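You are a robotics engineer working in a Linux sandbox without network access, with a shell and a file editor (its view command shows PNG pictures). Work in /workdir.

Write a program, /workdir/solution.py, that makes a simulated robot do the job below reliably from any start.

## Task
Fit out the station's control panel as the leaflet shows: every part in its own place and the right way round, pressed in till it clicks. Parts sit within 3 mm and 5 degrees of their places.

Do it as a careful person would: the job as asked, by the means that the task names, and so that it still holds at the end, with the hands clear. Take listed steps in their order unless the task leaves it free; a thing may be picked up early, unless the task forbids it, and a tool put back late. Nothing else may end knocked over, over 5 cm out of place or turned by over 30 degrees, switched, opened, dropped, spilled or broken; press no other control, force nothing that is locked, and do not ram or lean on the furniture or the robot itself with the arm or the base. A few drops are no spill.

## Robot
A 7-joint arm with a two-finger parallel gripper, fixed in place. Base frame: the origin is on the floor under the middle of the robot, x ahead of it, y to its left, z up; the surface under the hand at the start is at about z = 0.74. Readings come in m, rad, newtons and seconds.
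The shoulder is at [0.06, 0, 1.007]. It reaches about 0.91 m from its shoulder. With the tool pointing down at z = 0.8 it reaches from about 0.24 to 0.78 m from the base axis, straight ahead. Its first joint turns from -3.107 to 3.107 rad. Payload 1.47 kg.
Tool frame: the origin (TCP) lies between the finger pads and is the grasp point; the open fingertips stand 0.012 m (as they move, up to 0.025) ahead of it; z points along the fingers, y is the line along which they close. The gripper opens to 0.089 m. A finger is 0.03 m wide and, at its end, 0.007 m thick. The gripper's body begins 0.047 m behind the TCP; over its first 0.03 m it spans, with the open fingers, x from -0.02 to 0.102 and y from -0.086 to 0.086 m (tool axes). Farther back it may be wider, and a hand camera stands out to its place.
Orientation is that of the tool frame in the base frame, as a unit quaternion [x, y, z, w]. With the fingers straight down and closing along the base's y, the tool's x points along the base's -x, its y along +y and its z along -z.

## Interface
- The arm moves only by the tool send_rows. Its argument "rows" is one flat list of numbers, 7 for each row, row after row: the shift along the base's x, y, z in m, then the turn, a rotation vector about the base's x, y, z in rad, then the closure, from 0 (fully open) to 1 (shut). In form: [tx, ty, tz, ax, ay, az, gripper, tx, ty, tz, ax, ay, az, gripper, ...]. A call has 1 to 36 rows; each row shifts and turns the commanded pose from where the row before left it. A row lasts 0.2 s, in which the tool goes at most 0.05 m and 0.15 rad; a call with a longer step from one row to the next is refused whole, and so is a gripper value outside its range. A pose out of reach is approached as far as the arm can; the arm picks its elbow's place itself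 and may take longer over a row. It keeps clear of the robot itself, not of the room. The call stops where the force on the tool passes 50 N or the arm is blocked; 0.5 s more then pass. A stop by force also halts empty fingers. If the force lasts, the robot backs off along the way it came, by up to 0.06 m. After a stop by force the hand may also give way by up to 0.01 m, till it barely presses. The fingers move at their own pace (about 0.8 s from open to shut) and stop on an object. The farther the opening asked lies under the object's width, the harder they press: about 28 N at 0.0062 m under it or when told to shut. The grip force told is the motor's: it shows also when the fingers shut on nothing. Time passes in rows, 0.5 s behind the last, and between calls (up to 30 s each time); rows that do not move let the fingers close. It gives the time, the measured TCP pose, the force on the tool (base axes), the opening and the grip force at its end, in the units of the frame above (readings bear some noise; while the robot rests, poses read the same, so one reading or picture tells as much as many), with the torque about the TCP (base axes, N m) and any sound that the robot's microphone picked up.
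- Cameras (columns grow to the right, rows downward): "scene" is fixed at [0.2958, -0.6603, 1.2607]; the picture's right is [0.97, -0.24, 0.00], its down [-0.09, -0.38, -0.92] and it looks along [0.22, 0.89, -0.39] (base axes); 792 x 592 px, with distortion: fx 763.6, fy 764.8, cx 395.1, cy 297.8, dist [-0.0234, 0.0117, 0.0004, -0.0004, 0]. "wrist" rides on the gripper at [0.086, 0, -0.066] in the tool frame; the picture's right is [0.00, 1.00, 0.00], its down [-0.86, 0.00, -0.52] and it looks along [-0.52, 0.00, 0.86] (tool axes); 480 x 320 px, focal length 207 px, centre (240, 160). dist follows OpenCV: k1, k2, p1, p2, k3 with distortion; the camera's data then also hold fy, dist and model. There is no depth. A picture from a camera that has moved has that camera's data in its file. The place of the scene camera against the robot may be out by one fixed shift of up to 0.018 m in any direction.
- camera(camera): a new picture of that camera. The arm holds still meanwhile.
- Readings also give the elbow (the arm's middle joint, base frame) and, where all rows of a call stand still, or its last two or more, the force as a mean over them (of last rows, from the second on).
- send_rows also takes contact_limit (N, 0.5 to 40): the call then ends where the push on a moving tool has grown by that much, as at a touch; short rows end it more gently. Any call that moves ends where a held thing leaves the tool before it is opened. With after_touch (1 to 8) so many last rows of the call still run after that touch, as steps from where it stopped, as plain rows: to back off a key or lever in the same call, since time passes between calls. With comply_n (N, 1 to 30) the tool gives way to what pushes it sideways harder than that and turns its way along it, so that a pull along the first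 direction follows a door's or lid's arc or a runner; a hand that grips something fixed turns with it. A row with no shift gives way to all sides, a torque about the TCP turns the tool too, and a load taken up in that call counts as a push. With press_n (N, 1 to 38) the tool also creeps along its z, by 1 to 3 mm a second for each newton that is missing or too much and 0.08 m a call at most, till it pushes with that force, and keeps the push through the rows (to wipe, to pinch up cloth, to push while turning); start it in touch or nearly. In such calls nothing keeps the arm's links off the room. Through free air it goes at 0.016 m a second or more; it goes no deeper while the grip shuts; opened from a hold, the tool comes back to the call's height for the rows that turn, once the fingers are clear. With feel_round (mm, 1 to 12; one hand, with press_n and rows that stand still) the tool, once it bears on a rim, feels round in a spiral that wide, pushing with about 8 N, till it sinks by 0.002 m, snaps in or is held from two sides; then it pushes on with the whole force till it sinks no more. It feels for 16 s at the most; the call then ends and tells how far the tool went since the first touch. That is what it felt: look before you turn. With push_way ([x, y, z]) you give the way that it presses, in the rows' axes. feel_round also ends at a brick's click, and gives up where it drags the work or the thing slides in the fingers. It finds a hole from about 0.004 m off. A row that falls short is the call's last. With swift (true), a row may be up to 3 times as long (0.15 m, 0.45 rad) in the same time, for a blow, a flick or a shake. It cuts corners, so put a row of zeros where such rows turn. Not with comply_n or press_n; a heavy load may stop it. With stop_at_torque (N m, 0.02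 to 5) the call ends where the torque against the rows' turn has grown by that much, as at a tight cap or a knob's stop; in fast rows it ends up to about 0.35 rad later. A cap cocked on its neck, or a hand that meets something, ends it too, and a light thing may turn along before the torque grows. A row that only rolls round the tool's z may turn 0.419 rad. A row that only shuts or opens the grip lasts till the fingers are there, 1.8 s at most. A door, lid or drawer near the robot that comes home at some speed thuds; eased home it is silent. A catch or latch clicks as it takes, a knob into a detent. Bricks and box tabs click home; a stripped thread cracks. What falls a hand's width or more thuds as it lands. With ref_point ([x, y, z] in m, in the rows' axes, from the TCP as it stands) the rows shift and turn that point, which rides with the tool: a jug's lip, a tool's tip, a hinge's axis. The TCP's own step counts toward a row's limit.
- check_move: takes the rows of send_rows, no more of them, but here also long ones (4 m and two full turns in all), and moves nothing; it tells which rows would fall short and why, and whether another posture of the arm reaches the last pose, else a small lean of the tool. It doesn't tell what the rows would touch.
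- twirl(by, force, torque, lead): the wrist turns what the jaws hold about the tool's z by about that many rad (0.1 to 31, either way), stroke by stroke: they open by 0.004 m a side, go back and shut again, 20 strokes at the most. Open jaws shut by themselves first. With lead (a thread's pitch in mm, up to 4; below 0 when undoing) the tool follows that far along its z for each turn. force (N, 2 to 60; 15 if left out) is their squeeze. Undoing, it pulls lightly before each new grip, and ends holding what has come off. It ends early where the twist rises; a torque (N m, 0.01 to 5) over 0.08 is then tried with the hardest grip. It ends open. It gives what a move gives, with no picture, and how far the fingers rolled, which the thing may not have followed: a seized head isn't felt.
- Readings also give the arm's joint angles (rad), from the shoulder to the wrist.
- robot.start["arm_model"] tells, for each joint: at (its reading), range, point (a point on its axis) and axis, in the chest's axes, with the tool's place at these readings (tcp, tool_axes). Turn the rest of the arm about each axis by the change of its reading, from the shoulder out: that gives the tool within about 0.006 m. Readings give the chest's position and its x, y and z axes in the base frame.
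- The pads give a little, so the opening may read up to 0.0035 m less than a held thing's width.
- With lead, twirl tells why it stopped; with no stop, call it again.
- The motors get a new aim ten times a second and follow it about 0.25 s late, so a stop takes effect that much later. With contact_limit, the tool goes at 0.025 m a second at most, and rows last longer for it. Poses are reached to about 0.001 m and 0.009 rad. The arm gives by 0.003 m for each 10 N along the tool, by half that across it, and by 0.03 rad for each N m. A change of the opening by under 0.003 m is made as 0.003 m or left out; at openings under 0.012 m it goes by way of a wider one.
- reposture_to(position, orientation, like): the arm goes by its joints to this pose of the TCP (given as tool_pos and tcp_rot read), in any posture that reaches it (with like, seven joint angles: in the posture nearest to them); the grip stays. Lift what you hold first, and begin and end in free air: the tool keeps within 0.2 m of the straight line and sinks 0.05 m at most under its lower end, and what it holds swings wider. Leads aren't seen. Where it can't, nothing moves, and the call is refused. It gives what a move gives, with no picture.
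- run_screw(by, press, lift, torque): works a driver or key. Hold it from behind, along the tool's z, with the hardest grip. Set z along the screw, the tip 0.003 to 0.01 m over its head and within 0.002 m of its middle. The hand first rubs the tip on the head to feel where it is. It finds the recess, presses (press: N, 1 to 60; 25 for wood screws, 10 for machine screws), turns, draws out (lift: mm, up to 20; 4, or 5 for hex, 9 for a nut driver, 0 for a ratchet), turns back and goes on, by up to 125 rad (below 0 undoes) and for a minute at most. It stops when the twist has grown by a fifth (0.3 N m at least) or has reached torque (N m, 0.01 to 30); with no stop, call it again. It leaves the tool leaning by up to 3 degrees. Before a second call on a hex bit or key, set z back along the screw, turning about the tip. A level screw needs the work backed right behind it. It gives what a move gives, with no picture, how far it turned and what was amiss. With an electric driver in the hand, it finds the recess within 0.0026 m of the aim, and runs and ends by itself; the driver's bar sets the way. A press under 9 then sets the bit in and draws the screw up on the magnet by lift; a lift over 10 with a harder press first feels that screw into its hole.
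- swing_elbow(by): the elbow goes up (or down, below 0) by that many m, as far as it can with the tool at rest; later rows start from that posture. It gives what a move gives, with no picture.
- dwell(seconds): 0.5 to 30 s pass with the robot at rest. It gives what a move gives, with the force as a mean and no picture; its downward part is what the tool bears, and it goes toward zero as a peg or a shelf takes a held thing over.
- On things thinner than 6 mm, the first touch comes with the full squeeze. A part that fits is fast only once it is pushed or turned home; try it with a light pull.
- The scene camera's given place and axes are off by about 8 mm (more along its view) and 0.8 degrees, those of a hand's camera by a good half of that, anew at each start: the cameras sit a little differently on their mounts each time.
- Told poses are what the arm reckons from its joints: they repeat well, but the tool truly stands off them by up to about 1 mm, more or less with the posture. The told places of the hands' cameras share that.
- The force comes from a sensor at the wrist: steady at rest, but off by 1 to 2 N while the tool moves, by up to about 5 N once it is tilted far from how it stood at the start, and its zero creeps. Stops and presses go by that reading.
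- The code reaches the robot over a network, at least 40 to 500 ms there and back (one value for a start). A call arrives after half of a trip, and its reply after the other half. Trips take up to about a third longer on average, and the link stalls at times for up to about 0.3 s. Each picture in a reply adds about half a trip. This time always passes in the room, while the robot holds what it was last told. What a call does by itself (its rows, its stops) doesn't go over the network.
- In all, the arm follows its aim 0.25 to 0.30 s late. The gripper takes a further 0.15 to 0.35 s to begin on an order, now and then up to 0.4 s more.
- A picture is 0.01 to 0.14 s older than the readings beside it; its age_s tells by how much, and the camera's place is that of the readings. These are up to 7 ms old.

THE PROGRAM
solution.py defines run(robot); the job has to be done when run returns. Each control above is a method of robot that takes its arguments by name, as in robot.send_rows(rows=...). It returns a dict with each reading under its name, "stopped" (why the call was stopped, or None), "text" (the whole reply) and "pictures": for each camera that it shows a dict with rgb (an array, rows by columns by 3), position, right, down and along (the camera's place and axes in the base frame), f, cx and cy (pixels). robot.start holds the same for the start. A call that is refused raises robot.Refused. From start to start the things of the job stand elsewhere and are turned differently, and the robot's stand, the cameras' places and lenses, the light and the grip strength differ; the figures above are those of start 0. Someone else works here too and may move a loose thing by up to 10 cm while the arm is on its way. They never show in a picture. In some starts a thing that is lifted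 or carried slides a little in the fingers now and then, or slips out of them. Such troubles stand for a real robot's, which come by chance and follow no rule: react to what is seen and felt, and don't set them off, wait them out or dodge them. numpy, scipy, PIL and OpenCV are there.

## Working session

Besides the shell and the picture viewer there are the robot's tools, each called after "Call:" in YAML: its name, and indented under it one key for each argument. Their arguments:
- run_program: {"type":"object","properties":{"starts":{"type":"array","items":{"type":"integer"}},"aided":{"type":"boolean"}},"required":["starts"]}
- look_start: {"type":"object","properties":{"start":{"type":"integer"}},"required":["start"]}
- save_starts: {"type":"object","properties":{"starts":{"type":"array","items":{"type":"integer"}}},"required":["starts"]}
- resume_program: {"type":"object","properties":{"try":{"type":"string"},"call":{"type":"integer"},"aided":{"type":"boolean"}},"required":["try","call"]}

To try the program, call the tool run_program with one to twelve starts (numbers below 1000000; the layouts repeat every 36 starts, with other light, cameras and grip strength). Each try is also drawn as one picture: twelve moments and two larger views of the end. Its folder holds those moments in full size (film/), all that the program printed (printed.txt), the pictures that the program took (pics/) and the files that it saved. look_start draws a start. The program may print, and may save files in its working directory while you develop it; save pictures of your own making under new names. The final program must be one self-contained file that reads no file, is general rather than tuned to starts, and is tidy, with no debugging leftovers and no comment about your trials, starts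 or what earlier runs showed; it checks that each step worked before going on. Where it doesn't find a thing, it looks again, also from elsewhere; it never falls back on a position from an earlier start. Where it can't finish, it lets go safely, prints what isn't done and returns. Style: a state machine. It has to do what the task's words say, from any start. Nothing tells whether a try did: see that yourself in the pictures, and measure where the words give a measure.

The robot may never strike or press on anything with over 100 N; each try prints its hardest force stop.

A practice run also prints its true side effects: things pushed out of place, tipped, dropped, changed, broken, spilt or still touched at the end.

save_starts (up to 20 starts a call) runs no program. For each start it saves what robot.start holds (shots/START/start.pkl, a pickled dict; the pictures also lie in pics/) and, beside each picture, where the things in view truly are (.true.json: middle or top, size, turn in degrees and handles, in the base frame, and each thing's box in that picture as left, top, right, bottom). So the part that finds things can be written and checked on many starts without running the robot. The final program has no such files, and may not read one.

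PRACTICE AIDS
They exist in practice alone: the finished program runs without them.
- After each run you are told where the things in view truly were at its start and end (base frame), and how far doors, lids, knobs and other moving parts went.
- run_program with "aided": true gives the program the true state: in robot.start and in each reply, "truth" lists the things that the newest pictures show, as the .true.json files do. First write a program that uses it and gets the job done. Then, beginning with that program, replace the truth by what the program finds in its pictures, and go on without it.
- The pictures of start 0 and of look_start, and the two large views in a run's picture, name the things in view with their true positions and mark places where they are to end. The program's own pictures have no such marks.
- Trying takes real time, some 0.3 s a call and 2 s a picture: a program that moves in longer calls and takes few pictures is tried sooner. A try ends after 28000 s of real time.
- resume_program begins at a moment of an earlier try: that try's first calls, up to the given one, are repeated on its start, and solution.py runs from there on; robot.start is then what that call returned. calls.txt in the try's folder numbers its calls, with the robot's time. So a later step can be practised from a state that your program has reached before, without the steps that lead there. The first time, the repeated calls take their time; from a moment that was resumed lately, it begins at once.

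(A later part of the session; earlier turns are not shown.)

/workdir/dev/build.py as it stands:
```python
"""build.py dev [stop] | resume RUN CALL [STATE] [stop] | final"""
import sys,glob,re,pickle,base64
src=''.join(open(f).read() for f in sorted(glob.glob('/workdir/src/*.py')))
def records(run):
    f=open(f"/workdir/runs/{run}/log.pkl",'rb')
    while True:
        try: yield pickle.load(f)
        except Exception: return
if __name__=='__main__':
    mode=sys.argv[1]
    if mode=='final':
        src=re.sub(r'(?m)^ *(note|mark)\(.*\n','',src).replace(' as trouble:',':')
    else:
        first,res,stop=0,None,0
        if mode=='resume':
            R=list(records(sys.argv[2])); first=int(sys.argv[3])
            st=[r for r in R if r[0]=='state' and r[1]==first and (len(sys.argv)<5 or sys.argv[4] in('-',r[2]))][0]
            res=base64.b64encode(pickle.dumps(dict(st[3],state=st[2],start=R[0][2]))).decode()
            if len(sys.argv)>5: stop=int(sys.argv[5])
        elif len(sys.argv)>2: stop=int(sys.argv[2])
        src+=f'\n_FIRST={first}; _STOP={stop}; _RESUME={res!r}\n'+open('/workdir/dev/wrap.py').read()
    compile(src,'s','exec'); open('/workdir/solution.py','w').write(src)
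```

```bash
cd /workdir && cat src/i_job.py
```

```text
# ---------------------------------------------------------------- the job

# Where to look, in the panel's frame: x, y, and for close looks the hand's turn and leans.
SURVEY = ((-0.4, -0.1), (-0.3, 0.08), (-0.17, -0.13), (0, 0.06), (0.17, -0.13), (0.3, 0.08), (0.43, -0.1))
FARTHER = ((0.5, 0.15), (0.2, 0.2), (-0.2, 0.2), (-0.5, 0.15), (0, -0.16))
CLOSE_LOOKS = ((0.06, -0.02, -1.6, (0, 0.2)), (-0.05, -0.02, -1.6, (0.45, 0.2, 0)), (0, -0.02, 0, (0, 0.2)),
               (0.05, -0.02, 1.6, (0.45, 0.2, 0)), (-0.06, -0.02, 1.6, (0, 0.2)))
MOST_SETBACKS, MOST_TROUBLES = 9, 60
ALL_SIDES = (EX, EY, UP, -UP)
ON_PANEL = (0.002, 0.002, 0.0002, 0.0005, 0.0005, 0.003)
TRIAL_SHIFTS = (0, -1.1 * MM, 1.1 * MM)


class Job:
    """The state machine.  Each state does one step, checks it, and returns the next state."""

    def __init__(self, robot):
        self.hand, self.arm = Hand(robot), Arm(robot.start)
        self.scene = Scene(self.arm.shoulder)
        self.planner = Planner(self.arm, self.scene)
        self.bearings = [0.3, -0.3, 0.9, 0.0, -0.9, 0.6]
        self.views, self.troubles = [], 0
        self.move = self.held = self.seat = self.trouble_spot = None

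    def run(self, state):
        while state:
            mark(self, state)
            try:
                state = state()
            except (Fault, self.hand.robot.Refused) as trouble:
                note('FAULT', repr(trouble))
                state = self.recover

    # ---- moving and looking

    def travel(self, goal):
        hand = self.hand
        boxes = hand_solids(hand.opening, FULL_OPENING * (1 - hand.closure))
        if self.held is not None:
            boxes = np.vstack([boxes, placed(self.move.part.solid, self.held)])
        legs = route(self.arm, hand.aim, goal, boxes, self.scene.obstacles())
        if legs is None:
            raise Fault('no clear way')
        stopped = hand.follow(legs)
        distance, angle = gap_between(hand.tool, goal)
        note('travel', len(legs), (distance, angle), hand.posture.round(2))
        if stopped or distance > 0.008 or angle > 0.06:
            raise Fault(stopped or 'fell short')

    def rise(self, by):
        if self.hand.straight(shifted(self.hand.aim, UP * by), 0.03):
            raise Fault(self.hand.reply['stopped'])

    def look(self):
        return self.scene.prepare(self.hand.picture())

    def look_at(self, target, distance, swing=0.0, leans=(0.5, 0.35, 0.2, 0, -0.2)):
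        """A list with one view of the target, or with none if the arm can't get to one."""
        tools = [viewing(target, distance, heading(target - self.arm.shoulder) + swing, lean) for lean in leans]
        postures, reached = self.arm.solve(tools)
        reached &= clearance(with_arm(self.arm, postures, hand_solids(FULL_OPENING)), self.scene.obstacles()) > 0.015
        if not reached.any():
            return []
        self.hand.set_opening(FULL_OPENING)
        self.travel(tools[np.argmax(reached)])
        return [self.look()]

    def on_panel(self, x, y):
        return carry(self.scene.panel, np.array([x, y, 0.0]))

    def check_grip(self, view):
        """Allow for a slide of the part in the fingers, and tell whether there was one."""
        held = find_slide(view, self.move.part.shape, self.held)
        if held is not None:
            self.held = held
            self.move = self.move._replace(grasp=self.move.grasp._replace(tool=inverse(held)))
        return held is not None

    def let_go(self):
        """Open the fingers and rise clear of the part."""
        part, hand = self.move.part, self.hand
        part.pose, self.held = hand.tool @ self.held, None
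        hand.set_opening(self.move.grasp.opening)
        hand.rest()
        self.rise(HOVER)

    # ---- states

    def find_panel(self):
        if not self.bearings:
            return self.finish
        hand, scene, bearing = self.hand, self.scene, self.bearings.pop(0)
        self.rise(max(BENCH_Z + 0.36 - hand.tool[2, 3], MM))
        goal = viewing(scene.shoulder + 0.5 * turn(UP * bearing) @ EX, 0.46, bearing, 0.35)
        posture = self.arm.solve([goal])[0][0]
        if not hand.reposture(goal, posture):
            for between in np.linspace(hand.posture, posture, 4)[1:]:
                T = self.arm.forward(between[None])[0][0]
                hand.reposture(shifted(T, UP * max(goal[2, 3] - T[2, 3], 0)), between)
        self.views = [hand.picture()]
        T, score = match_panel(self.views[0], scene.panel_shape)
        note('panel', T[:3, 3], score)
        if score < 0.48:
            return self.find_panel
        scene.panel = T
        return self.survey

    def survey(self):
        scene = self.scene
        for x, y in SURVEY:
            self.views += self.look_at(self.on_panel(x, y), 0.28)
        scene.panel, share = fit_mount(self.views, scene.panel_shape, scene.panel, self.hand.mount, (8, 6, 5, 4, 3, 3))
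        views = [scene.prepare(view) for view in self.views]
        scene.leaflet = find_leaflet(showing(views, self.on_panel(0, 0.17), 4), scene.panel)
        note('survey', share, None if scene.leaflet is None else (inverse(scene.panel) @ scene.leaflet)[:3, 3])
        return self.calibrate

    def calibrate(self):
        scene, wide = self.scene, list(self.views)
        for x, y, swing, leans in CLOSE_LOOKS:
            self.views += self.look_at(self.on_panel(x, y), 0.21, swing, leans)
        scene.panel, share = fit_mount(self.views[1:], scene.panel_shape, scene.panel, self.hand.mount,
                                       (6, 4, 3, 2, 2, 1.5))
        note('calibrate', share, scene.panel[:3, 3])
        if share < 0.55:
            self.hand.mount[:] = NOMINAL_MOUNT
            return self.find_panel
        scene.map_bench([scene.prepare(view) for view in wide])
        scene.locate([scene.prepare(view) for view in self.views], (EX,))
        self.views = []
        return self.choose

    def choose(self):
        scene = self.scene
        for part in scene.loose:
            if part.setbacks > MOST_SETBACKS or (part.host and part.host.given_up):
                part.give_up()
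        if not scene.loose:
            return self.finish
        part = scene.loose[0]
        if part.pose is None or any(other.last_seen is not None for other in scene.lost):
            return self.search
        self.move = self.planner.next_move(part)
        part.setbacks += 0.3 if self.move else 2
        if self.move is None:
            self.trouble_spot = part.middle
            return self.search
        return self.inspect

    def hover(self):
        part, grasp, _ = self.move
        note('move', part.name, upper_side(part.pose), 'plug' if self.move.place is None else upper_side(self.move.place), grasp.hold)
        self.hand.set_opening(grasp.opening)
        self.travel(shifted(part.pose @ grasp.tool, UP * HOVER))

    def inspect(self):
        scene, part, believed = self.scene, self.move.part, self.move.part.pose
        self.hover()
        views = [self.look()]
        scene.review(views, part)
        if not scene.refit(views, part) or any(other.last_seen is not None for other in scene.lost):
            return self.choose
        distance, angle = gap_between(believed, part.pose)
        if distance > 0.005 or angle > 0.15:
            return self.choose
        if not self.planner.works(part, self.move.grasp, part.pose):
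            return self.choose
        return self.take

    def take(self):
        (part, grasp, _), hand = self.move, self.hand
        goal = part.pose @ grasp.tool
        hand.follow([([shifted(goal, UP * 0.045), goal], 0.005)], contact_limit=6)
        note('down', 1000 * (hand.tool[:3, 3] - goal[:3, 3]), gap_between(hand.tool, goal)[1])
        if gap_between(hand.tool, goal)[0] > 3 * MM:
            raise Fault('a finger met something')
        hand.set_opening(grasp.width - 8 * MM)
        hand.rest()
        note('width', hand.opening, grasp.width, hand.reply['grasp_force'])
        if not self.is_holding():
            hand.set_opening(max(grasp.opening, hand.opening + 6 * MM))
            hand.rest()
            raise Fault('the fingers did not close on the part')
        self.held = self.centred(inverse(hand.tool) @ part.pose)
        part.pose = part.last_seen = part.former_pose = None
        self.rise(HOVER)
        return self.align if self.move.place is None else self.set_down

    def centred(self, held):
        """How a part sits once the fingers have pushed it to their middle and square to them."""
        shape = self.move.part.shape
        face = held[:3, np.argmax(np.abs(held[1, :3]))]
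        held = spun(shape, held, np.cross(face, EY) * np.sign(face[1]))
        return shifted(held, -EY * carry(held, shape.middle)[1])

    def is_holding(self):
        width = self.move.grasp.width
        return max(width - 5 * MM, MM) < self.hand.opening < width + 3.5 * MM

    def set_down(self):
        (part, _, place), hand = self.move, self.hand
        self.travel(shifted(place @ inverse(self.held), UP * HOVER))
        if self.check_grip(self.look()) and not self.planner.works(part, self.move.grasp, place):
            return self.put_away
        goal = place @ inverse(self.held)
        if not hand.follow([([shifted(goal, UP * 0.045), shifted(goal, UP * 3 * MM)], 0.005)], contact_limit=6):
            hand.straight(shifted(goal, -UP * 2 * MM), MM, contact_limit=3)
        note('placed', 1000 * (hand.tool[:3, 3] - goal[:3, 3]), bool(hand.reply['stopped']), hand.reply['wrist_force'])
        if hand.tool[2, 3] - goal[2, 3] > 6 * MM or not self.is_holding():
            raise Fault('the part did not reach the bench')
        self.let_go()
        part.pose = shifted(place, -UP * (lowest(placed(part.solid, place)) - BENCH_Z))
        return self.choose

    def put_away(self):
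        """Find a new place on the bench for the held part, to take it afresh from there."""
        part, grasp, _ = self.move
        part.setbacks += 0.5
        place = self.planner.any_place(part, grasp, self.hand.tool[:3, 3])
        if place is None or part.setbacks > 2 * MOST_SETBACKS:
            return self.finish
        self.move = Move(part, grasp, place)
        return self.set_down

    def align(self):
        """Bring the held part just over its seat, measuring both in the same picture."""
        part, hand, scene = self.move.part, self.hand, self.scene
        self.seat, assembly = scene.seat_of(part), scene.assembly(part)
        self.travel(shifted(self.seat, UP * (scene.height_round(part) + 0.012)) @ inverse(self.held))
        for _ in range(4):
            view = self.look()
            self.check_grip(view)
            if abs(self.held[2, 2]) < np.cos(0.1) or not self.planner.works(part, self.move.grasp, scene.seat_of(part)):
                self.rise(0.02)
                return self.put_away
            panel, share = fit_edges([view], assembly, scene.panel, ON_PANEL, (3, 2, 1.5),
                                     [(part.shape, view.tool @ self.held)])
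            if share > 0.4:
                self.seat = scene.seat_of(part, panel)
            off = inverse(self.seat) @ hand.tool @ self.held
            note('seat', 1000 * (self.seat[:3, 3] - scene.seat_of(part)[:3, 3]), share, 'off', 1000 * off[:3, 3], np.degrees(turn_of(off[:3, :3])))
            if off[2, 3] < part.depth + 6 * MM and np.linalg.norm(off[:2, 3]) < 1.5 * MM:
                break
            goal = shifted(self.seat, UP * (part.depth + 3.5 * MM)) @ inverse(self.held)
            above = shifted(goal, UP * max(hand.aim[2, 3] - goal[2, 3] - 0.005, 0))
            if hand.follow([([above, goal], 0.005)], contact_limit=6):
                raise Fault('the part met something over its seat')
        return self.plug

    def plug(self):
        """Lower the part into its socket and press ever harder till it clicks, unless it stands on the rim."""
        part, hand = self.move.part, self.hand
        goal = self.seat @ pose(None, EX * TRIAL_SHIFTS[part.misses % 3]) @ inverse(self.held)
        hand.clicked, heights = False, [np.inf]
        hand.follow([([shifted(goal, UP * (part.depth + 1.5 * MM)), shifted(goal, -UP * MM)], 0.002)], contact_limit=4)
        note('touch', 1000 * (inverse(self.seat) @ hand.tool @ self.held)[:3, 3], hand.clicked)
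        for force in 10, 18, 27, 36:
            if hand.clicked or not self.is_holding():
                break
            hand.rest(5, press_n=force, comply_n=4)
            note('press', force, 1000 * (inverse(self.seat) @ hand.tool @ self.held)[:3, 3], np.degrees(turn_of((inverse(self.seat) @ hand.tool @ self.held)[:3, :3])), hand.reply['wrist_force'], hand.clicked)
            heights.append(hand.tool[2, 3] - goal[2, 3])
            if heights[-1] > max(heights[-2] - 0.5 * MM, 2.5 * MM):
                break
        if not self.is_holding():
            raise Fault('the part has left the fingers')
        hand.rest(4, press_n=1.5, comply_n=2)
        note('eased', 1000 * (inverse(self.seat) @ hand.tool @ self.held)[:3, 3], np.degrees(turn_of((inverse(self.seat) @ hand.tool @ self.held)[:3, :3])), hand.reply['wrist_force'])
        return self.release if hand.clicked else self.try_pull

    def try_pull(self):
        """No click was heard: a part that resists a light pull at its full depth is fast all the same."""
        part, hand = self.move.part, self.hand
        deep = (hand.tool @ self.held)[2, 3] - self.seat[2, 3] < 1.5 * MM
        resists = hand.straight(shifted(hand.aim, UP * (part.depth + 0.006)), 0.002, contact_limit=9)
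        note('pull', deep, resists)
        if resists and deep and self.is_holding():
            return self.release
        part.setbacks, part.misses = part.setbacks + 0.7, part.misses + 1
        self.rise(self.scene.height_round(part))
        again = part.misses % 2 or part is self.scene.card
        return self.align if again and part.setbacks < MOST_SETBACKS else self.put_away

    def release(self):
        part, scene = self.move.part, self.scene
        self.let_go()
        view = self.look()
        scene.expect([view], part)
        match = judge([view], part.shape, self.seat)[0]
        note('verify', match)
        if match < 0:
            part.lose()
        else:
            part.pose, part.fitted = scene.seat_of(part), True
        return self.choose

    def search(self):
        """Look round where something went wrong, then over the whole bench while parts are missing."""
        scene = self.scene
        wanted = [part for part in scene.lost if part.last_seen is not None or part is scene.loose[0]]
        spots = [part.last_seen for part in wanted if part.last_seen is not None] + [self.trouble_spot]
        spot = next((spot for spot in spots if spot is not None), scene.panel[:3, 3]) * (1, 1, 0) + UP * BENCH_Z
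        views = [view for swing in (0, 0.9, -0.9) for view in self.look_at(spot, 0.29, swing)]
        scene.review(views)
        for part in scene.loose:
            if part.pose is not None and np.linalg.norm(part.middle - spot) < 0.12 and showing(views, part.middle, 3):
                scene.refit(showing(views, part.middle, 3), part)
        scene.locate(views, ALL_SIDES)
        for target in sorted((self.on_panel(x, y) for x, y in SURVEY + FARTHER), key=lambda p: np.linalg.norm(p - spot)):
            if not any(part.last_seen is not None or part in wanted for part in scene.lost):
                break
            new = self.look_at(target, 0.28)
            scene.review(new)
            views += new
            scene.locate(views, ALL_SIDES)
        for part in scene.lost:
            part.last_seen, part.setbacks = None, part.setbacks + 3
        self.trouble_spot = None
        return self.choose

    def recover(self):
        """After a fault: see whether the part is still held, and back off upward."""
        hand = self.hand
        self.troubles += 1
        if self.troubles > MOST_TROUBLES:
            return self.finish
        hand.rest(2)
        self.trouble_spot = hand.tool[:3, 3]
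        if self.move:
            self.move.part.setbacks += 0.7
        if self.held is not None and not self.is_holding():
            self.move.part.last_seen, self.held = self.trouble_spot, None
        elif self.held is not None and self.move.place is not None:
            self.scene.shunned.append(self.move.place[:3, 3])
        hand.straight(shifted(hand.aim, UP * np.clip(BENCH_Z + 0.2 - hand.aim[2, 3], MM, 0.08)), 0.02)
        if self.held is not None:
            return self.align if self.move.place is None and self.move.part.setbacks < 3 else self.put_away
        return self.find_panel if self.scene.bench is None else self.search

    def finish(self):
        """Lower whatever is still held till it touches and let go of it, then take the hand clear."""
        hand = self.hand
        undone = [part.name for part in self.scene.parts if not part.fitted]
        print('Not fitted: ' + ', '.join(undone) if undone else 'The panel is fitted out.')
        if self.held is not None:
            height = lowest(placed(self.move.part.solid, hand.tool @ self.held)) - BENCH_Z
            hand.straight(shifted(hand.aim, -UP * (height + MM)), 0.004, contact_limit=4)
            hand.set_opening(self.move.grasp.opening)
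            hand.rest()
        hand.straight(shifted(hand.aim, UP * np.clip(BENCH_Z + 0.25 - hand.aim[2, 3], MM, 0.15)), 0.03)
        return None


def run(robot):
    job = Job(robot)
    job.run(job.find_panel)
```

```bash
cd /workdir && python dev/build.py dev && python -c "import ast;ast.parse(open('solution.py').read())" && cat src/a_head.py src/e_arm.py src/g_scene.py
```

```text
"""Fit out the control panel as its leaflet shows.

A state machine finds the panel and the loose parts with the wrist camera, by fitting box
models to its pictures.  Part by part, in the leaflet's order, it stands the part up on a
free spot of the bench, takes it from above, measures how it sits in the fingers, plugs it
in and presses it home.  Lengths are in metres, except in the shapes, which are in mm.
"""
import itertools
from collections import namedtuple

import cv2
import numpy as np
from scipy import ndimage
from scipy.spatial.transform import Rotation

MM = 0.001
BENCH_Z = 0.74
EX, EY, UP = np.eye(3)


# ---------------------------------------------------------------- poses

def unit(v):
    return v / (np.linalg.norm(v, axis=-1, keepdims=True) + 1e-12)


def turn(rotvec):
    return cv2.Rodrigues(np.asarray(rotvec, float))[0]


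def turn_of(R):
    return Rotation.from_matrix(R).as_rotvec()


def pose(R=None, p=(0, 0, 0)):
    T = np.eye(4)
    if R is not None:
        T[:3, :3] = R
    T[:3, 3] = p
    return T


def inverse(T):
    return pose(T[:3, :3].T, -T[:3, :3].T @ T[:3, 3])


def carry(T, points):
    return points @ T[:3, :3].T + T[:3, 3]


def shifted(T, by):
    """One pose or several, moved along the base's axes."""
    out = T.copy()
    out[..., :3, 3] += by
    return out


def heading(v):
    return float(np.arctan2(v[1], v[0]))


def wrap(angle):
    return (angle + np.pi) % (2 * np.pi) - np.pi


def gap_between(A, B):
    """Distance and angle between two poses."""
    cos = (np.sum(A[:3, :3] * B[:3, :3]) - 1) / 2
    return np.linalg.norm(A[:3, 3] - B[:3, 3]), np.arccos(np.clip(cos, -1, 1))



# ---------------------------------------------------------------- the arm

EASY_LOW = np.array([-2.9, -1.9, 0, 0.25, -2.0, 0.35, -2.65])
EASY_HIGH = np.array([2.9, 1.9, 0, 3.0, 2.0, 2.8, 2.65])
FULL_OPENING = 0.0888
NOMINAL_MOUNT = pose(turn(-EY * 0.544) @ turn(UP * np.pi / 2), (0.086, 0, -0.066))


class Arm:
    """Kinematics for many poses at once, kept to easy postures: elbow up, wrist unflipped."""

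    def __init__(self, start):
        model, chest = start['arm_model'], np.array(start['chest axes']).T
        self.rest = np.array(model['at'])
        self.axes = unit(np.array(model['axis']) @ chest.T)
        self.points = np.array(model['point']) @ chest.T + start['chest position']
        self.tool = pose(Rotation.from_matrix(chest @ np.array(model['tool_axes']).T).as_matrix(),
                         chest @ model['tcp'] + start['chest position'])
        self.shoulder = self.points[0]
        self.skew = np.cross(np.eye(3), self.axes[:, None])

    def forward(self, postures):
        """Tool poses, and a point on each joint's axis and its direction."""
        n = len(postures)
        R, t = np.tile(np.eye(3), (n, 1, 1)), np.zeros((n, 3))
        points, axes = np.empty((n, 7, 3)), np.empty((n, 7, 3))
        for i, K in enumerate(self.skew):
            angle = (postures[:, i] - self.rest[i])[:, None, None]
            points[:, i], axes[:, i] = R @ self.points[i] + t, R @ self.axes[i]
            R = R @ (np.eye(3) + np.sin(angle) * K + (1 - np.cos(angle)) * K @ K)
            t = points[:, i] - R @ self.points[i]
        frames = np.tile(np.eye(4), (n, 1, 1))
        frames[:, :3, :3], frames[:, :3, 3] = R, t
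        return frames @ self.tool, points, axes

    def solve(self, tools):
        """Postures for tool poses, and whether each one reaches its pose."""
        tools = np.asarray(tools)
        wrist = tools[:, :3, 3] - 0.25 * tools[:, :3, 2] - self.shoulder
        q = np.tile([0, 0.2, 0, 1.5, 0, 1.3, 0], (len(tools), 1))
        q[:, 0] = np.arctan2(wrist[:, 1], wrist[:, 0])
        spin = np.arctan2(tools[:, 1, 0] + tools[:, 0, 1], tools[:, 0, 0] - tools[:, 1, 1])
        q[:, 6] = wrap(q[:, 0] - spin)
        for _ in range(14):
            now, points, axes = self.forward(q)
            twist = Rotation.from_matrix(tools[:, :3, :3] @ now[:, :3, :3].transpose(0, 2, 1)).as_rotvec()
            error = np.c_[tools[:, :3, 3] - now[:, :3, 3], 0.3 * twist]
            J = np.concatenate([np.cross(axes, now[:, None, :3, 3] - points), 0.3 * axes], 2)
            J[:, 2] = 0
            step = np.linalg.solve(J @ J.transpose(0, 2, 1) + 1e-4 * np.eye(7), J @ error[..., None])[..., 0]
            q = np.clip(q + step / np.maximum(1, 2 * np.abs(step).max(1))[:, None], EASY_LOW, EASY_HIGH)
        return q, np.linalg.norm(error, axis=1) < 0.3 * MM


def strain(postures):
    """A cost that grows as a posture nears the bounds of the easy ones."""
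    room = np.minimum(postures - EASY_LOW, EASY_HIGH - postures)[:, 3:]
    return np.sum(np.maximum(1 - room / [0.4, 0.9, 0.5, 0.7], 0) ** 2, 1)


def pointing_down(yaw, lean=0.0):
    """Tool axes with x at this heading; a lean above zero raises the camera's side."""
    return turn(UP * yaw) @ np.diag([1.0, -1, -1]) @ turn(EY * lean)


def viewing(target, distance, yaw, lean):
    """The tool pose from which the wrist camera has the target a little above its picture's middle."""
    R = pointing_down(yaw, lean)
    return pose(R, target - R @ carry(NOMINAL_MOUNT, distance * unit(np.array([0, -0.15, 1]))))


class Fault(Exception):
    """A move did not end where it should."""


class Hand:
    """Moves the tool and takes pictures.  aim is the commanded pose, averaged from the scattering readings."""

    def __init__(self, robot):
        self.robot, self.reply = robot, robot.start
        self.closure = 0.0
        self.mount = NOMINAL_MOUNT.copy()
        self.aim, self.readings, self.clicked = self.tool, 1, False

    @property
    def tool(self):
        return pose(Rotation.from_quat(self.reply['tcp_rot']).as_matrix(), self.reply['tool_pos'])

    @property
    def opening(self):
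        return self.reply['gripper_width']

    @property
    def posture(self):
        return np.array(self.reply['joint angles'])

    def send(self, steps, **options):
        rows = [float(v) for step in steps for v in (*step, self.closure)]
        self.reply = self.robot.send_rows(rows=rows, **options)
        self.clicked |= any(word in str(self.reply.get('heard')) for word in ('snap', 'click'))
        for step in steps:
            self.aim = pose(turn(step[3:]) @ self.aim[:3, :3], self.aim[:3, 3] + step[:3])
        if self.reply['stopped'] or 'press_n' in options or gap_between(self.aim, self.tool)[0] > 3 * MM:
            self.aim, self.readings = self.tool, 0
        elif np.any(steps):
            self.readings = min(self.readings + 1, 8)
            self.aim = blend(self.aim, self.tool, 1 / self.readings)
        return self.reply

    def rest(self, rows=1, **options):
        return self.send([np.zeros(6)] * rows, **options)

    def set_opening(self, opening):
        """Takes effect with the next rows."""
        self.closure = float(np.clip(1 - opening / FULL_OPENING, 0, 1))

    def follow(self, legs, **options):
        """Go through the legs, each a list of poses and the longest row in m.  Tells why it stopped, if it did."""
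        steps, at = [], self.aim
        for poses, stride in legs:
            for T in paced([at] + list(poses), stride):
                steps.append(np.r_[T[:3, 3] - at[:3, 3], turn_of(T[:3, :3] @ at[:3, :3].T)])
                at = T
        steps += [np.zeros(6)] * 2
        for first in range(0, len(steps), 36):
            if self.send(steps[first:first + 36], **options)['stopped']:
                break
        return self.reply['stopped']

    def straight(self, goal, stride, **options):
        return self.follow([([goal], stride)], **options)

    def reposture(self, T, posture):
        try:
            self.reply = self.robot.reposture_to(position=T[:3, 3].tolist(), like=posture.tolist(),
                                                 orientation=Rotation.from_matrix(T[:3, :3]).as_quat().tolist())
        except self.robot.Refused:
            return False
        self.aim, self.readings = self.tool, 0
        return not self.reply['stopped'] and not self.rest(2)['stopped']

    def picture(self):
        return View(self.robot.camera(camera='wrist')['pictures']['wrist'], self.tool, self.opening, self.mount)


def blend(A, B, s):
    return pose(turn(s * turn_of(B[:3, :3] @ A[:3, :3].T)) @ A[:3, :3], A[:3, 3] + s * (B[:3, 3] - A[:3, 3]))


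def paced(poses, stride):
    """The ends of the rows along a chain of poses, easing in and out."""
    sizes = [max(d / stride, a / min(0.14, 6 * stride)) for d, a in map(gap_between, poses, poses[1:])]
    along = np.r_[0, np.cumsum(sizes)]
    weights = np.ones(1)
    while weights.sum() < along[-1]:
        k = np.arange(len(weights) + 1)
        weights = np.minimum(1, 0.45 * (1 + np.minimum(k, k[::-1])))
    places = np.interp(np.cumsum(weights) / weights.sum() * along[-1], along, np.arange(len(poses)))
    whole = np.minimum(places.astype(int), len(poses) - 2)
    return [blend(poses[i], poses[i + 1], s - i) for i, s in zip(whole, places)]


# ---------------------------------------------------------------- the scene

class Part:
    """A part: its seat on the panel or on its host (mm), and how deep it plugs in there."""

    def __init__(self, name, colour, shape, seat, depth, host=None):
        self.name, self.colour, self.shape, self.host = name, colour, shape, host
        self.seat, self.depth = pose(None, np.array(seat) * MM), depth * MM
        self.solid = solids(*shape.bounds)
        self.pose = self.last_seen = self.former_pose = None
        self.fitted = self.given_up = False
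        self.setbacks = self.misses = 0

    @property
    def middle(self):
        return carry(self.pose, self.shape.middle)

    def lose(self):
        self.last_seen, self.former_pose, self.pose = self.middle, self.pose, None

    def give_up(self):
        """Leave the part alone from now on; its last known place stays one to keep clear of."""
        self.given_up = True
        if self.pose is None:
            self.pose = self.former_pose


def leaflet_parts():
    """The parts in the order of the leaflet's steps."""
    modules = [Part(name + ' module', colour, module_shape(width, top, colour, crown), (x, RACK_Y, BAY_FLOOR), 8)
               for (x, width), (name, colour, top, crown) in zip(BAYS, (
                   ('power', 'grey', 56, 'socket'), ('processor', 'coal', 56, 'slot'),
                   ('input', 'green', 56, 'socket'), ('output', 'red', 56, 'socket'),
                   ('analogue', 'blue', 56, 'socket'), ('end', 'white', 36, None)))]
    terminals = [Part(f'terminal block of the {host.name}', colour, terminal_shape(colour), (0, CROWN_Y, 56), 6, host)
                 for host, colour in zip(modules[:1] + modules[2:5], ('amber', 'green', 'red', 'blue'))]
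    card = Part('memory card', 'yellow', card_shape(), (0, CROWN_Y, 56), 10.5, modules[1])
    relays = [Part(f'relay {k + 1}', 'orange', relay_shape(), (x, RAIL_Y, RELAY_TOP - 7), 7)
              for k, x in enumerate(RELAY_X)]
    fuses = [Part(colour + ' fuse carrier', colour, fuse_shape(colour), (x, RAIL_Y, FUSE_FLOOR), 7)
             for x, colour in zip(FUSE_X, ('purple', 'yellow', 'white'))]
    return modules + terminals + [card] + relays + fuses, card


class Scene:
    """What is known of the bench and the things on it."""

    CELL = 0.006

    def __init__(self, shoulder):
        self.parts, self.card = leaflet_parts()
        self.panel_shape, self.holder_shape = panel_shape(), holder_shape(False)
        self.leaflet_block = leaflet_shape(170, 300)
        self.panel = self.leaflet = self.holder = self.bench = None
        self.gain, self.shunned = np.ones(3), []
        self.shoulder = shoulder * (1, 1, 0) + UP * BENCH_Z
        x, y = np.meshgrid(np.arange(-0.4, 0.95, self.CELL), np.arange(-0.95, 0.95, self.CELL), indexing='ij')
        self.grid = self.shoulder + np.stack([x, y, 0 * x], -1)

    @property
    def loose(self):
        return [part for part in self.parts if not part.fitted and not part.given_up]

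    @property
    def lost(self):
        return [part for part in self.loose if part.pose is None]

    def seat_of(self, part, panel=None):
        panel = self.panel if panel is None else panel
        return (self.seat_of(part.host, panel) if part.host else panel) @ part.seat

    def things(self, *without):
        out = [(self.panel_shape, self.panel), (self.holder_shape, self.holder)]
        out += [(part.shape, part.pose) for part in self.parts if part not in without]
        return [(shape, T) for shape, T in out if T is not None]

    def obstacles(self, *without):
        out = [solids(self.shoulder - (0.07, 0.07, 0), self.shoulder + (0.07, 0.07, 0.33))]
        for shape, T in (self.panel_shape, self.panel), (self.holder_shape, self.holder):
            if T is not None:
                out.append(placed(solids(shape.lo[shape.bulky], shape.hi[shape.bulky]), T))
        if self.leaflet is None:
            out.append(placed(solids((-0.45, 0.2, 0), (0.45, 0.6, 0.27)), self.panel))
        else:
            out.append(placed(solids(*self.leaflet_block.bounds), self.leaflet))
        out += [placed(part.solid, part.pose) for part in self.parts if part not in without and part.pose is not None]
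        return np.vstack(out)

    def assembly(self, part):
        """The panel with what is fitted to it, with the edges round a part's seat only."""
        boxes = list(self.panel_shape.boxes)
        for other in self.parts:
            if other.fitted:
                boxes += moved_boxes(other.shape.boxes, self.seat_of(other, np.eye(4))[:3, 3] / MM)
        return Shape(boxes).keep_edges_near(self.seat_of(part, np.eye(4))[:3, 3], 0.065)

    def height_round(self, part):
        """How far the things round a part's seat stand above that seat."""
        seat, boxes = self.seat_of(part), self.obstacles(part)
        column = placed(solids(part.shape.bounds[0], part.shape.bounds[1] + UP * 0.2), seat)
        near = clearance(boxes[:, None], column) < 0.012
        return (boxes[near, 3, 2] + extent(boxes[near])[:, 2]).max() - seat[2, 3]

    def expect(self, views, *without):
        for view in views:
            view.expect(self.things(*without))

    def margin_on_bench(self, points):
        """How far inside the bench's edge the points lie."""
        inward = unit(np.roll(self.bench, -1, 0) - self.bench)[:, ::-1] * (-1, 1)
        return (points[..., :2] @ inward.T - np.sum(self.bench * inward, 1)).min(-1)

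    def prepare(self, view):
        """Mask what a view can't show of the bench, and balance its colours by the bench."""
        blind = np.zeros((view.height, view.width), np.uint8)
        for outline, _, _ in view.silhouettes(*view.hand):
            cv2.fillConvexPoly(blind, outline, 1)
        if self.leaflet is not None:
            eye, rays = view.camera[:3, 3], view.rays(view.pixels.reshape(-1, 2))
            reach = self.leaflet_block.cast(carry(inverse(self.leaflet), eye), rays @ self.leaflet[:3, :3])[0]
            blind |= (np.isfinite(reach) & (eye[2] + np.minimum(reach, 9) * rays[:, 2] > BENCH_Z)).reshape(blind.shape)
        view.blind = ndimage.binary_dilation(blind, iterations=2)
        ground = view.onto(view.pixels, BENCH_Z)
        if self.bench is None:
            x, y, _ = carry(inverse(self.panel), ground).transpose(2, 0, 1)
            sure, view.bare = (np.abs(x) < 0.5) & (np.abs(y + 0.03) < 0.14), np.zeros_like(blind)
        else:
            inside = self.margin_on_bench(ground)
            sure, view.bare = inside > 0.01, np.uint8(inside < 0) * np.uint8(COLOUR_NAMES.index('floor'))
        view.expect(self.things())
        sure &= (view.top == 0) & ~view.blind
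        if sure.sum() > 4000:
            self.gain = PALETTE[0] / np.median(view.raw[sure], 0)
        view.balance(self.gain)
        return view

    def map_bench(self, views):
        """The bench's outline: the hull of the bench-coloured ground that adjoins the panel."""
        votes = np.zeros(self.grid.shape[:2])
        for view in views:
            pixels, depth = view.project(self.grid)
            plain = (COLOUR_TABLE[0, view.code] > BEST_COLOUR[view.code] - 0.5) & (view.image.mean(2) > 75)
            verdict = np.where(view.blind, 0, np.where(plain, 1, -0.5)).astype(np.float32)
            votes += sample(verdict, pixels) * view.shows(pixels) * (depth > 0.02)
        labels, _ = ndimage.label(ndimage.binary_opening(votes > 0, iterations=2))
        close = np.linalg.norm(self.grid - self.panel[:3, 3], axis=2) < 0.25
        chosen = np.flatnonzero(np.bincount(labels[close])[1:] > 60) + 1
        points = self.grid[np.isin(labels, chosen)][:, :2].astype(np.float32)
        self.bench = cv2.approxPolyDP(cv2.convexHull(points), 0.004, True)[:, 0].astype(float)

    def review(self, views, *without):
        """Forget the places of loose parts which these views show not to be there."""
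        for part in self.loose:
            if part.pose is None or part in without:
                continue
            near = [view for view in showing(views, part.middle, 4)
                    if np.linalg.norm(view.camera[:3, 3] - part.middle) < 0.4]
            if near:
                self.expect(near, part)
                total, seen = weigh(near, part.shape, part.pose, n=30)
                doubtful = seen[0] > 0.5 * part.shape.size.prod() / part.shape.size.max() and total[0] < 0.8 * seen[0]
                if doubtful and fit_resting(near, part.shape, part.pose, self.things(part)).share < 0.6:
                    note('missing', part.name, total[0] / seen[0])
                    part.lose()

    def refit(self, views, part):
        """Measure a resting part anew.  Tells whether it is still there."""
        self.expect(views, part)
        blockers = self.things(part)
        if part is self.card:
            shape, on_holder = holder_shape(True), pose(None, UP * CARD_FLOOR * MM)
            self.holder, share = fit_edges(views, shape, self.holder, ON_BENCH, (4, 2.5, 1.5), blockers[:1])
            T = self.holder @ on_holder
            match = judge(views, part.shape, T)[0]
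        else:
            T, match, share = recognise(views, part.shape, part.pose, blockers)
        note('refit', part.name, gap_between(T, part.pose), upper_side(T), match, share)
        if convincing(match, share):
            part.pose = T
        else:
            part.lose()
        return part.pose is not None

    def hunt(self, views, shape, colour, sides):
        """Resting poses of a shape that explain what the known things leave unexplained, the best first."""
        self.expect(views)
        fixed, own = self.obstacles(), solids(*shape.bounds)
        points = self.grid + UP * 0.7 * shape.size.min()
        on_panel = np.all(np.abs(carry(inverse(self.panel), points)[..., :2]) < self.panel_shape.size[:2] / 2, -1)
        points[on_panel | (self.margin_on_bench(points) < -0.012), 2] = 9
        shifts, found = level_grid(0.3 * shape.size.max(), 7), []
        for seed in hints(views, colour, points, shape.size.min() / 4 / self.CELL, 6):
            near = showing(views, seed, 3)
            poses = [resting(shape, up, yaw, seed) for up in sides for yaw in np.radians(np.arange(0, 360, 18))]
            for T in best_of(near, shape, poses, shifts, keep=len(sides) + 1, n=12):
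                T = climb(near, shape, T, 0.003, 0.15)
                match, weight = judge(near, shape, T)
                if (match > 1.0 and self.margin_on_bench(carry(T, shape.middle)) > -0.005
                        and clearance(placed(own, T[None]), fixed)[0] > -0.008):
                    found.append((weight, T))
        return [T for _, T in sorted(found, key=lambda f: -f[0])]

    def locate(self, views, sides):
        """Look for the parts whose places aren't known, the large ones first, with these sides up."""
        for part in sorted(self.lost, key=lambda part: -part.shape.size.max()):
            if part is self.card:
                self.locate_card(views)
                continue
            for T in self.hunt(views, part.shape, part.colour, sides)[:3]:
                near = showing(views, carry(T, part.shape.middle), 4)
                T, match, share = recognise(near, part.shape, T, self.things())
                note('locate', part.name, T[:3, 3], upper_side(T), match, share)
                if convincing(match, share):
                    part.pose = T
                    break

    def locate_card(self, views):
        """Look for the card in its holder."""
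        shape, known, self.holder = holder_shape(True), self.holder, None
        for T in self.hunt(views, shape, self.card.colour, (UP,)) if known is None else [known]:
            near = showing(views, T[:3, 3], 4)
            self.expect(near)
            T, share = fit_edges(near, shape, T, ON_BENCH, (3, 2, 1.5), self.things())
            if T[:3, 0] @ self.panel[:3, 0] < 0:
                T = T @ pose(turn(UP * np.pi))
            card = T @ pose(None, UP * CARD_FLOOR * MM)
            note('holder', T[:3, 3], share, judge(near, shape, T), judge(near, self.card.shape, card))
            if convincing(min(judge(near, shape, T)[0], judge(near, self.card.shape, card)[0]), share):
                known, self.card.pose = T, card
                break
        self.holder = known
```

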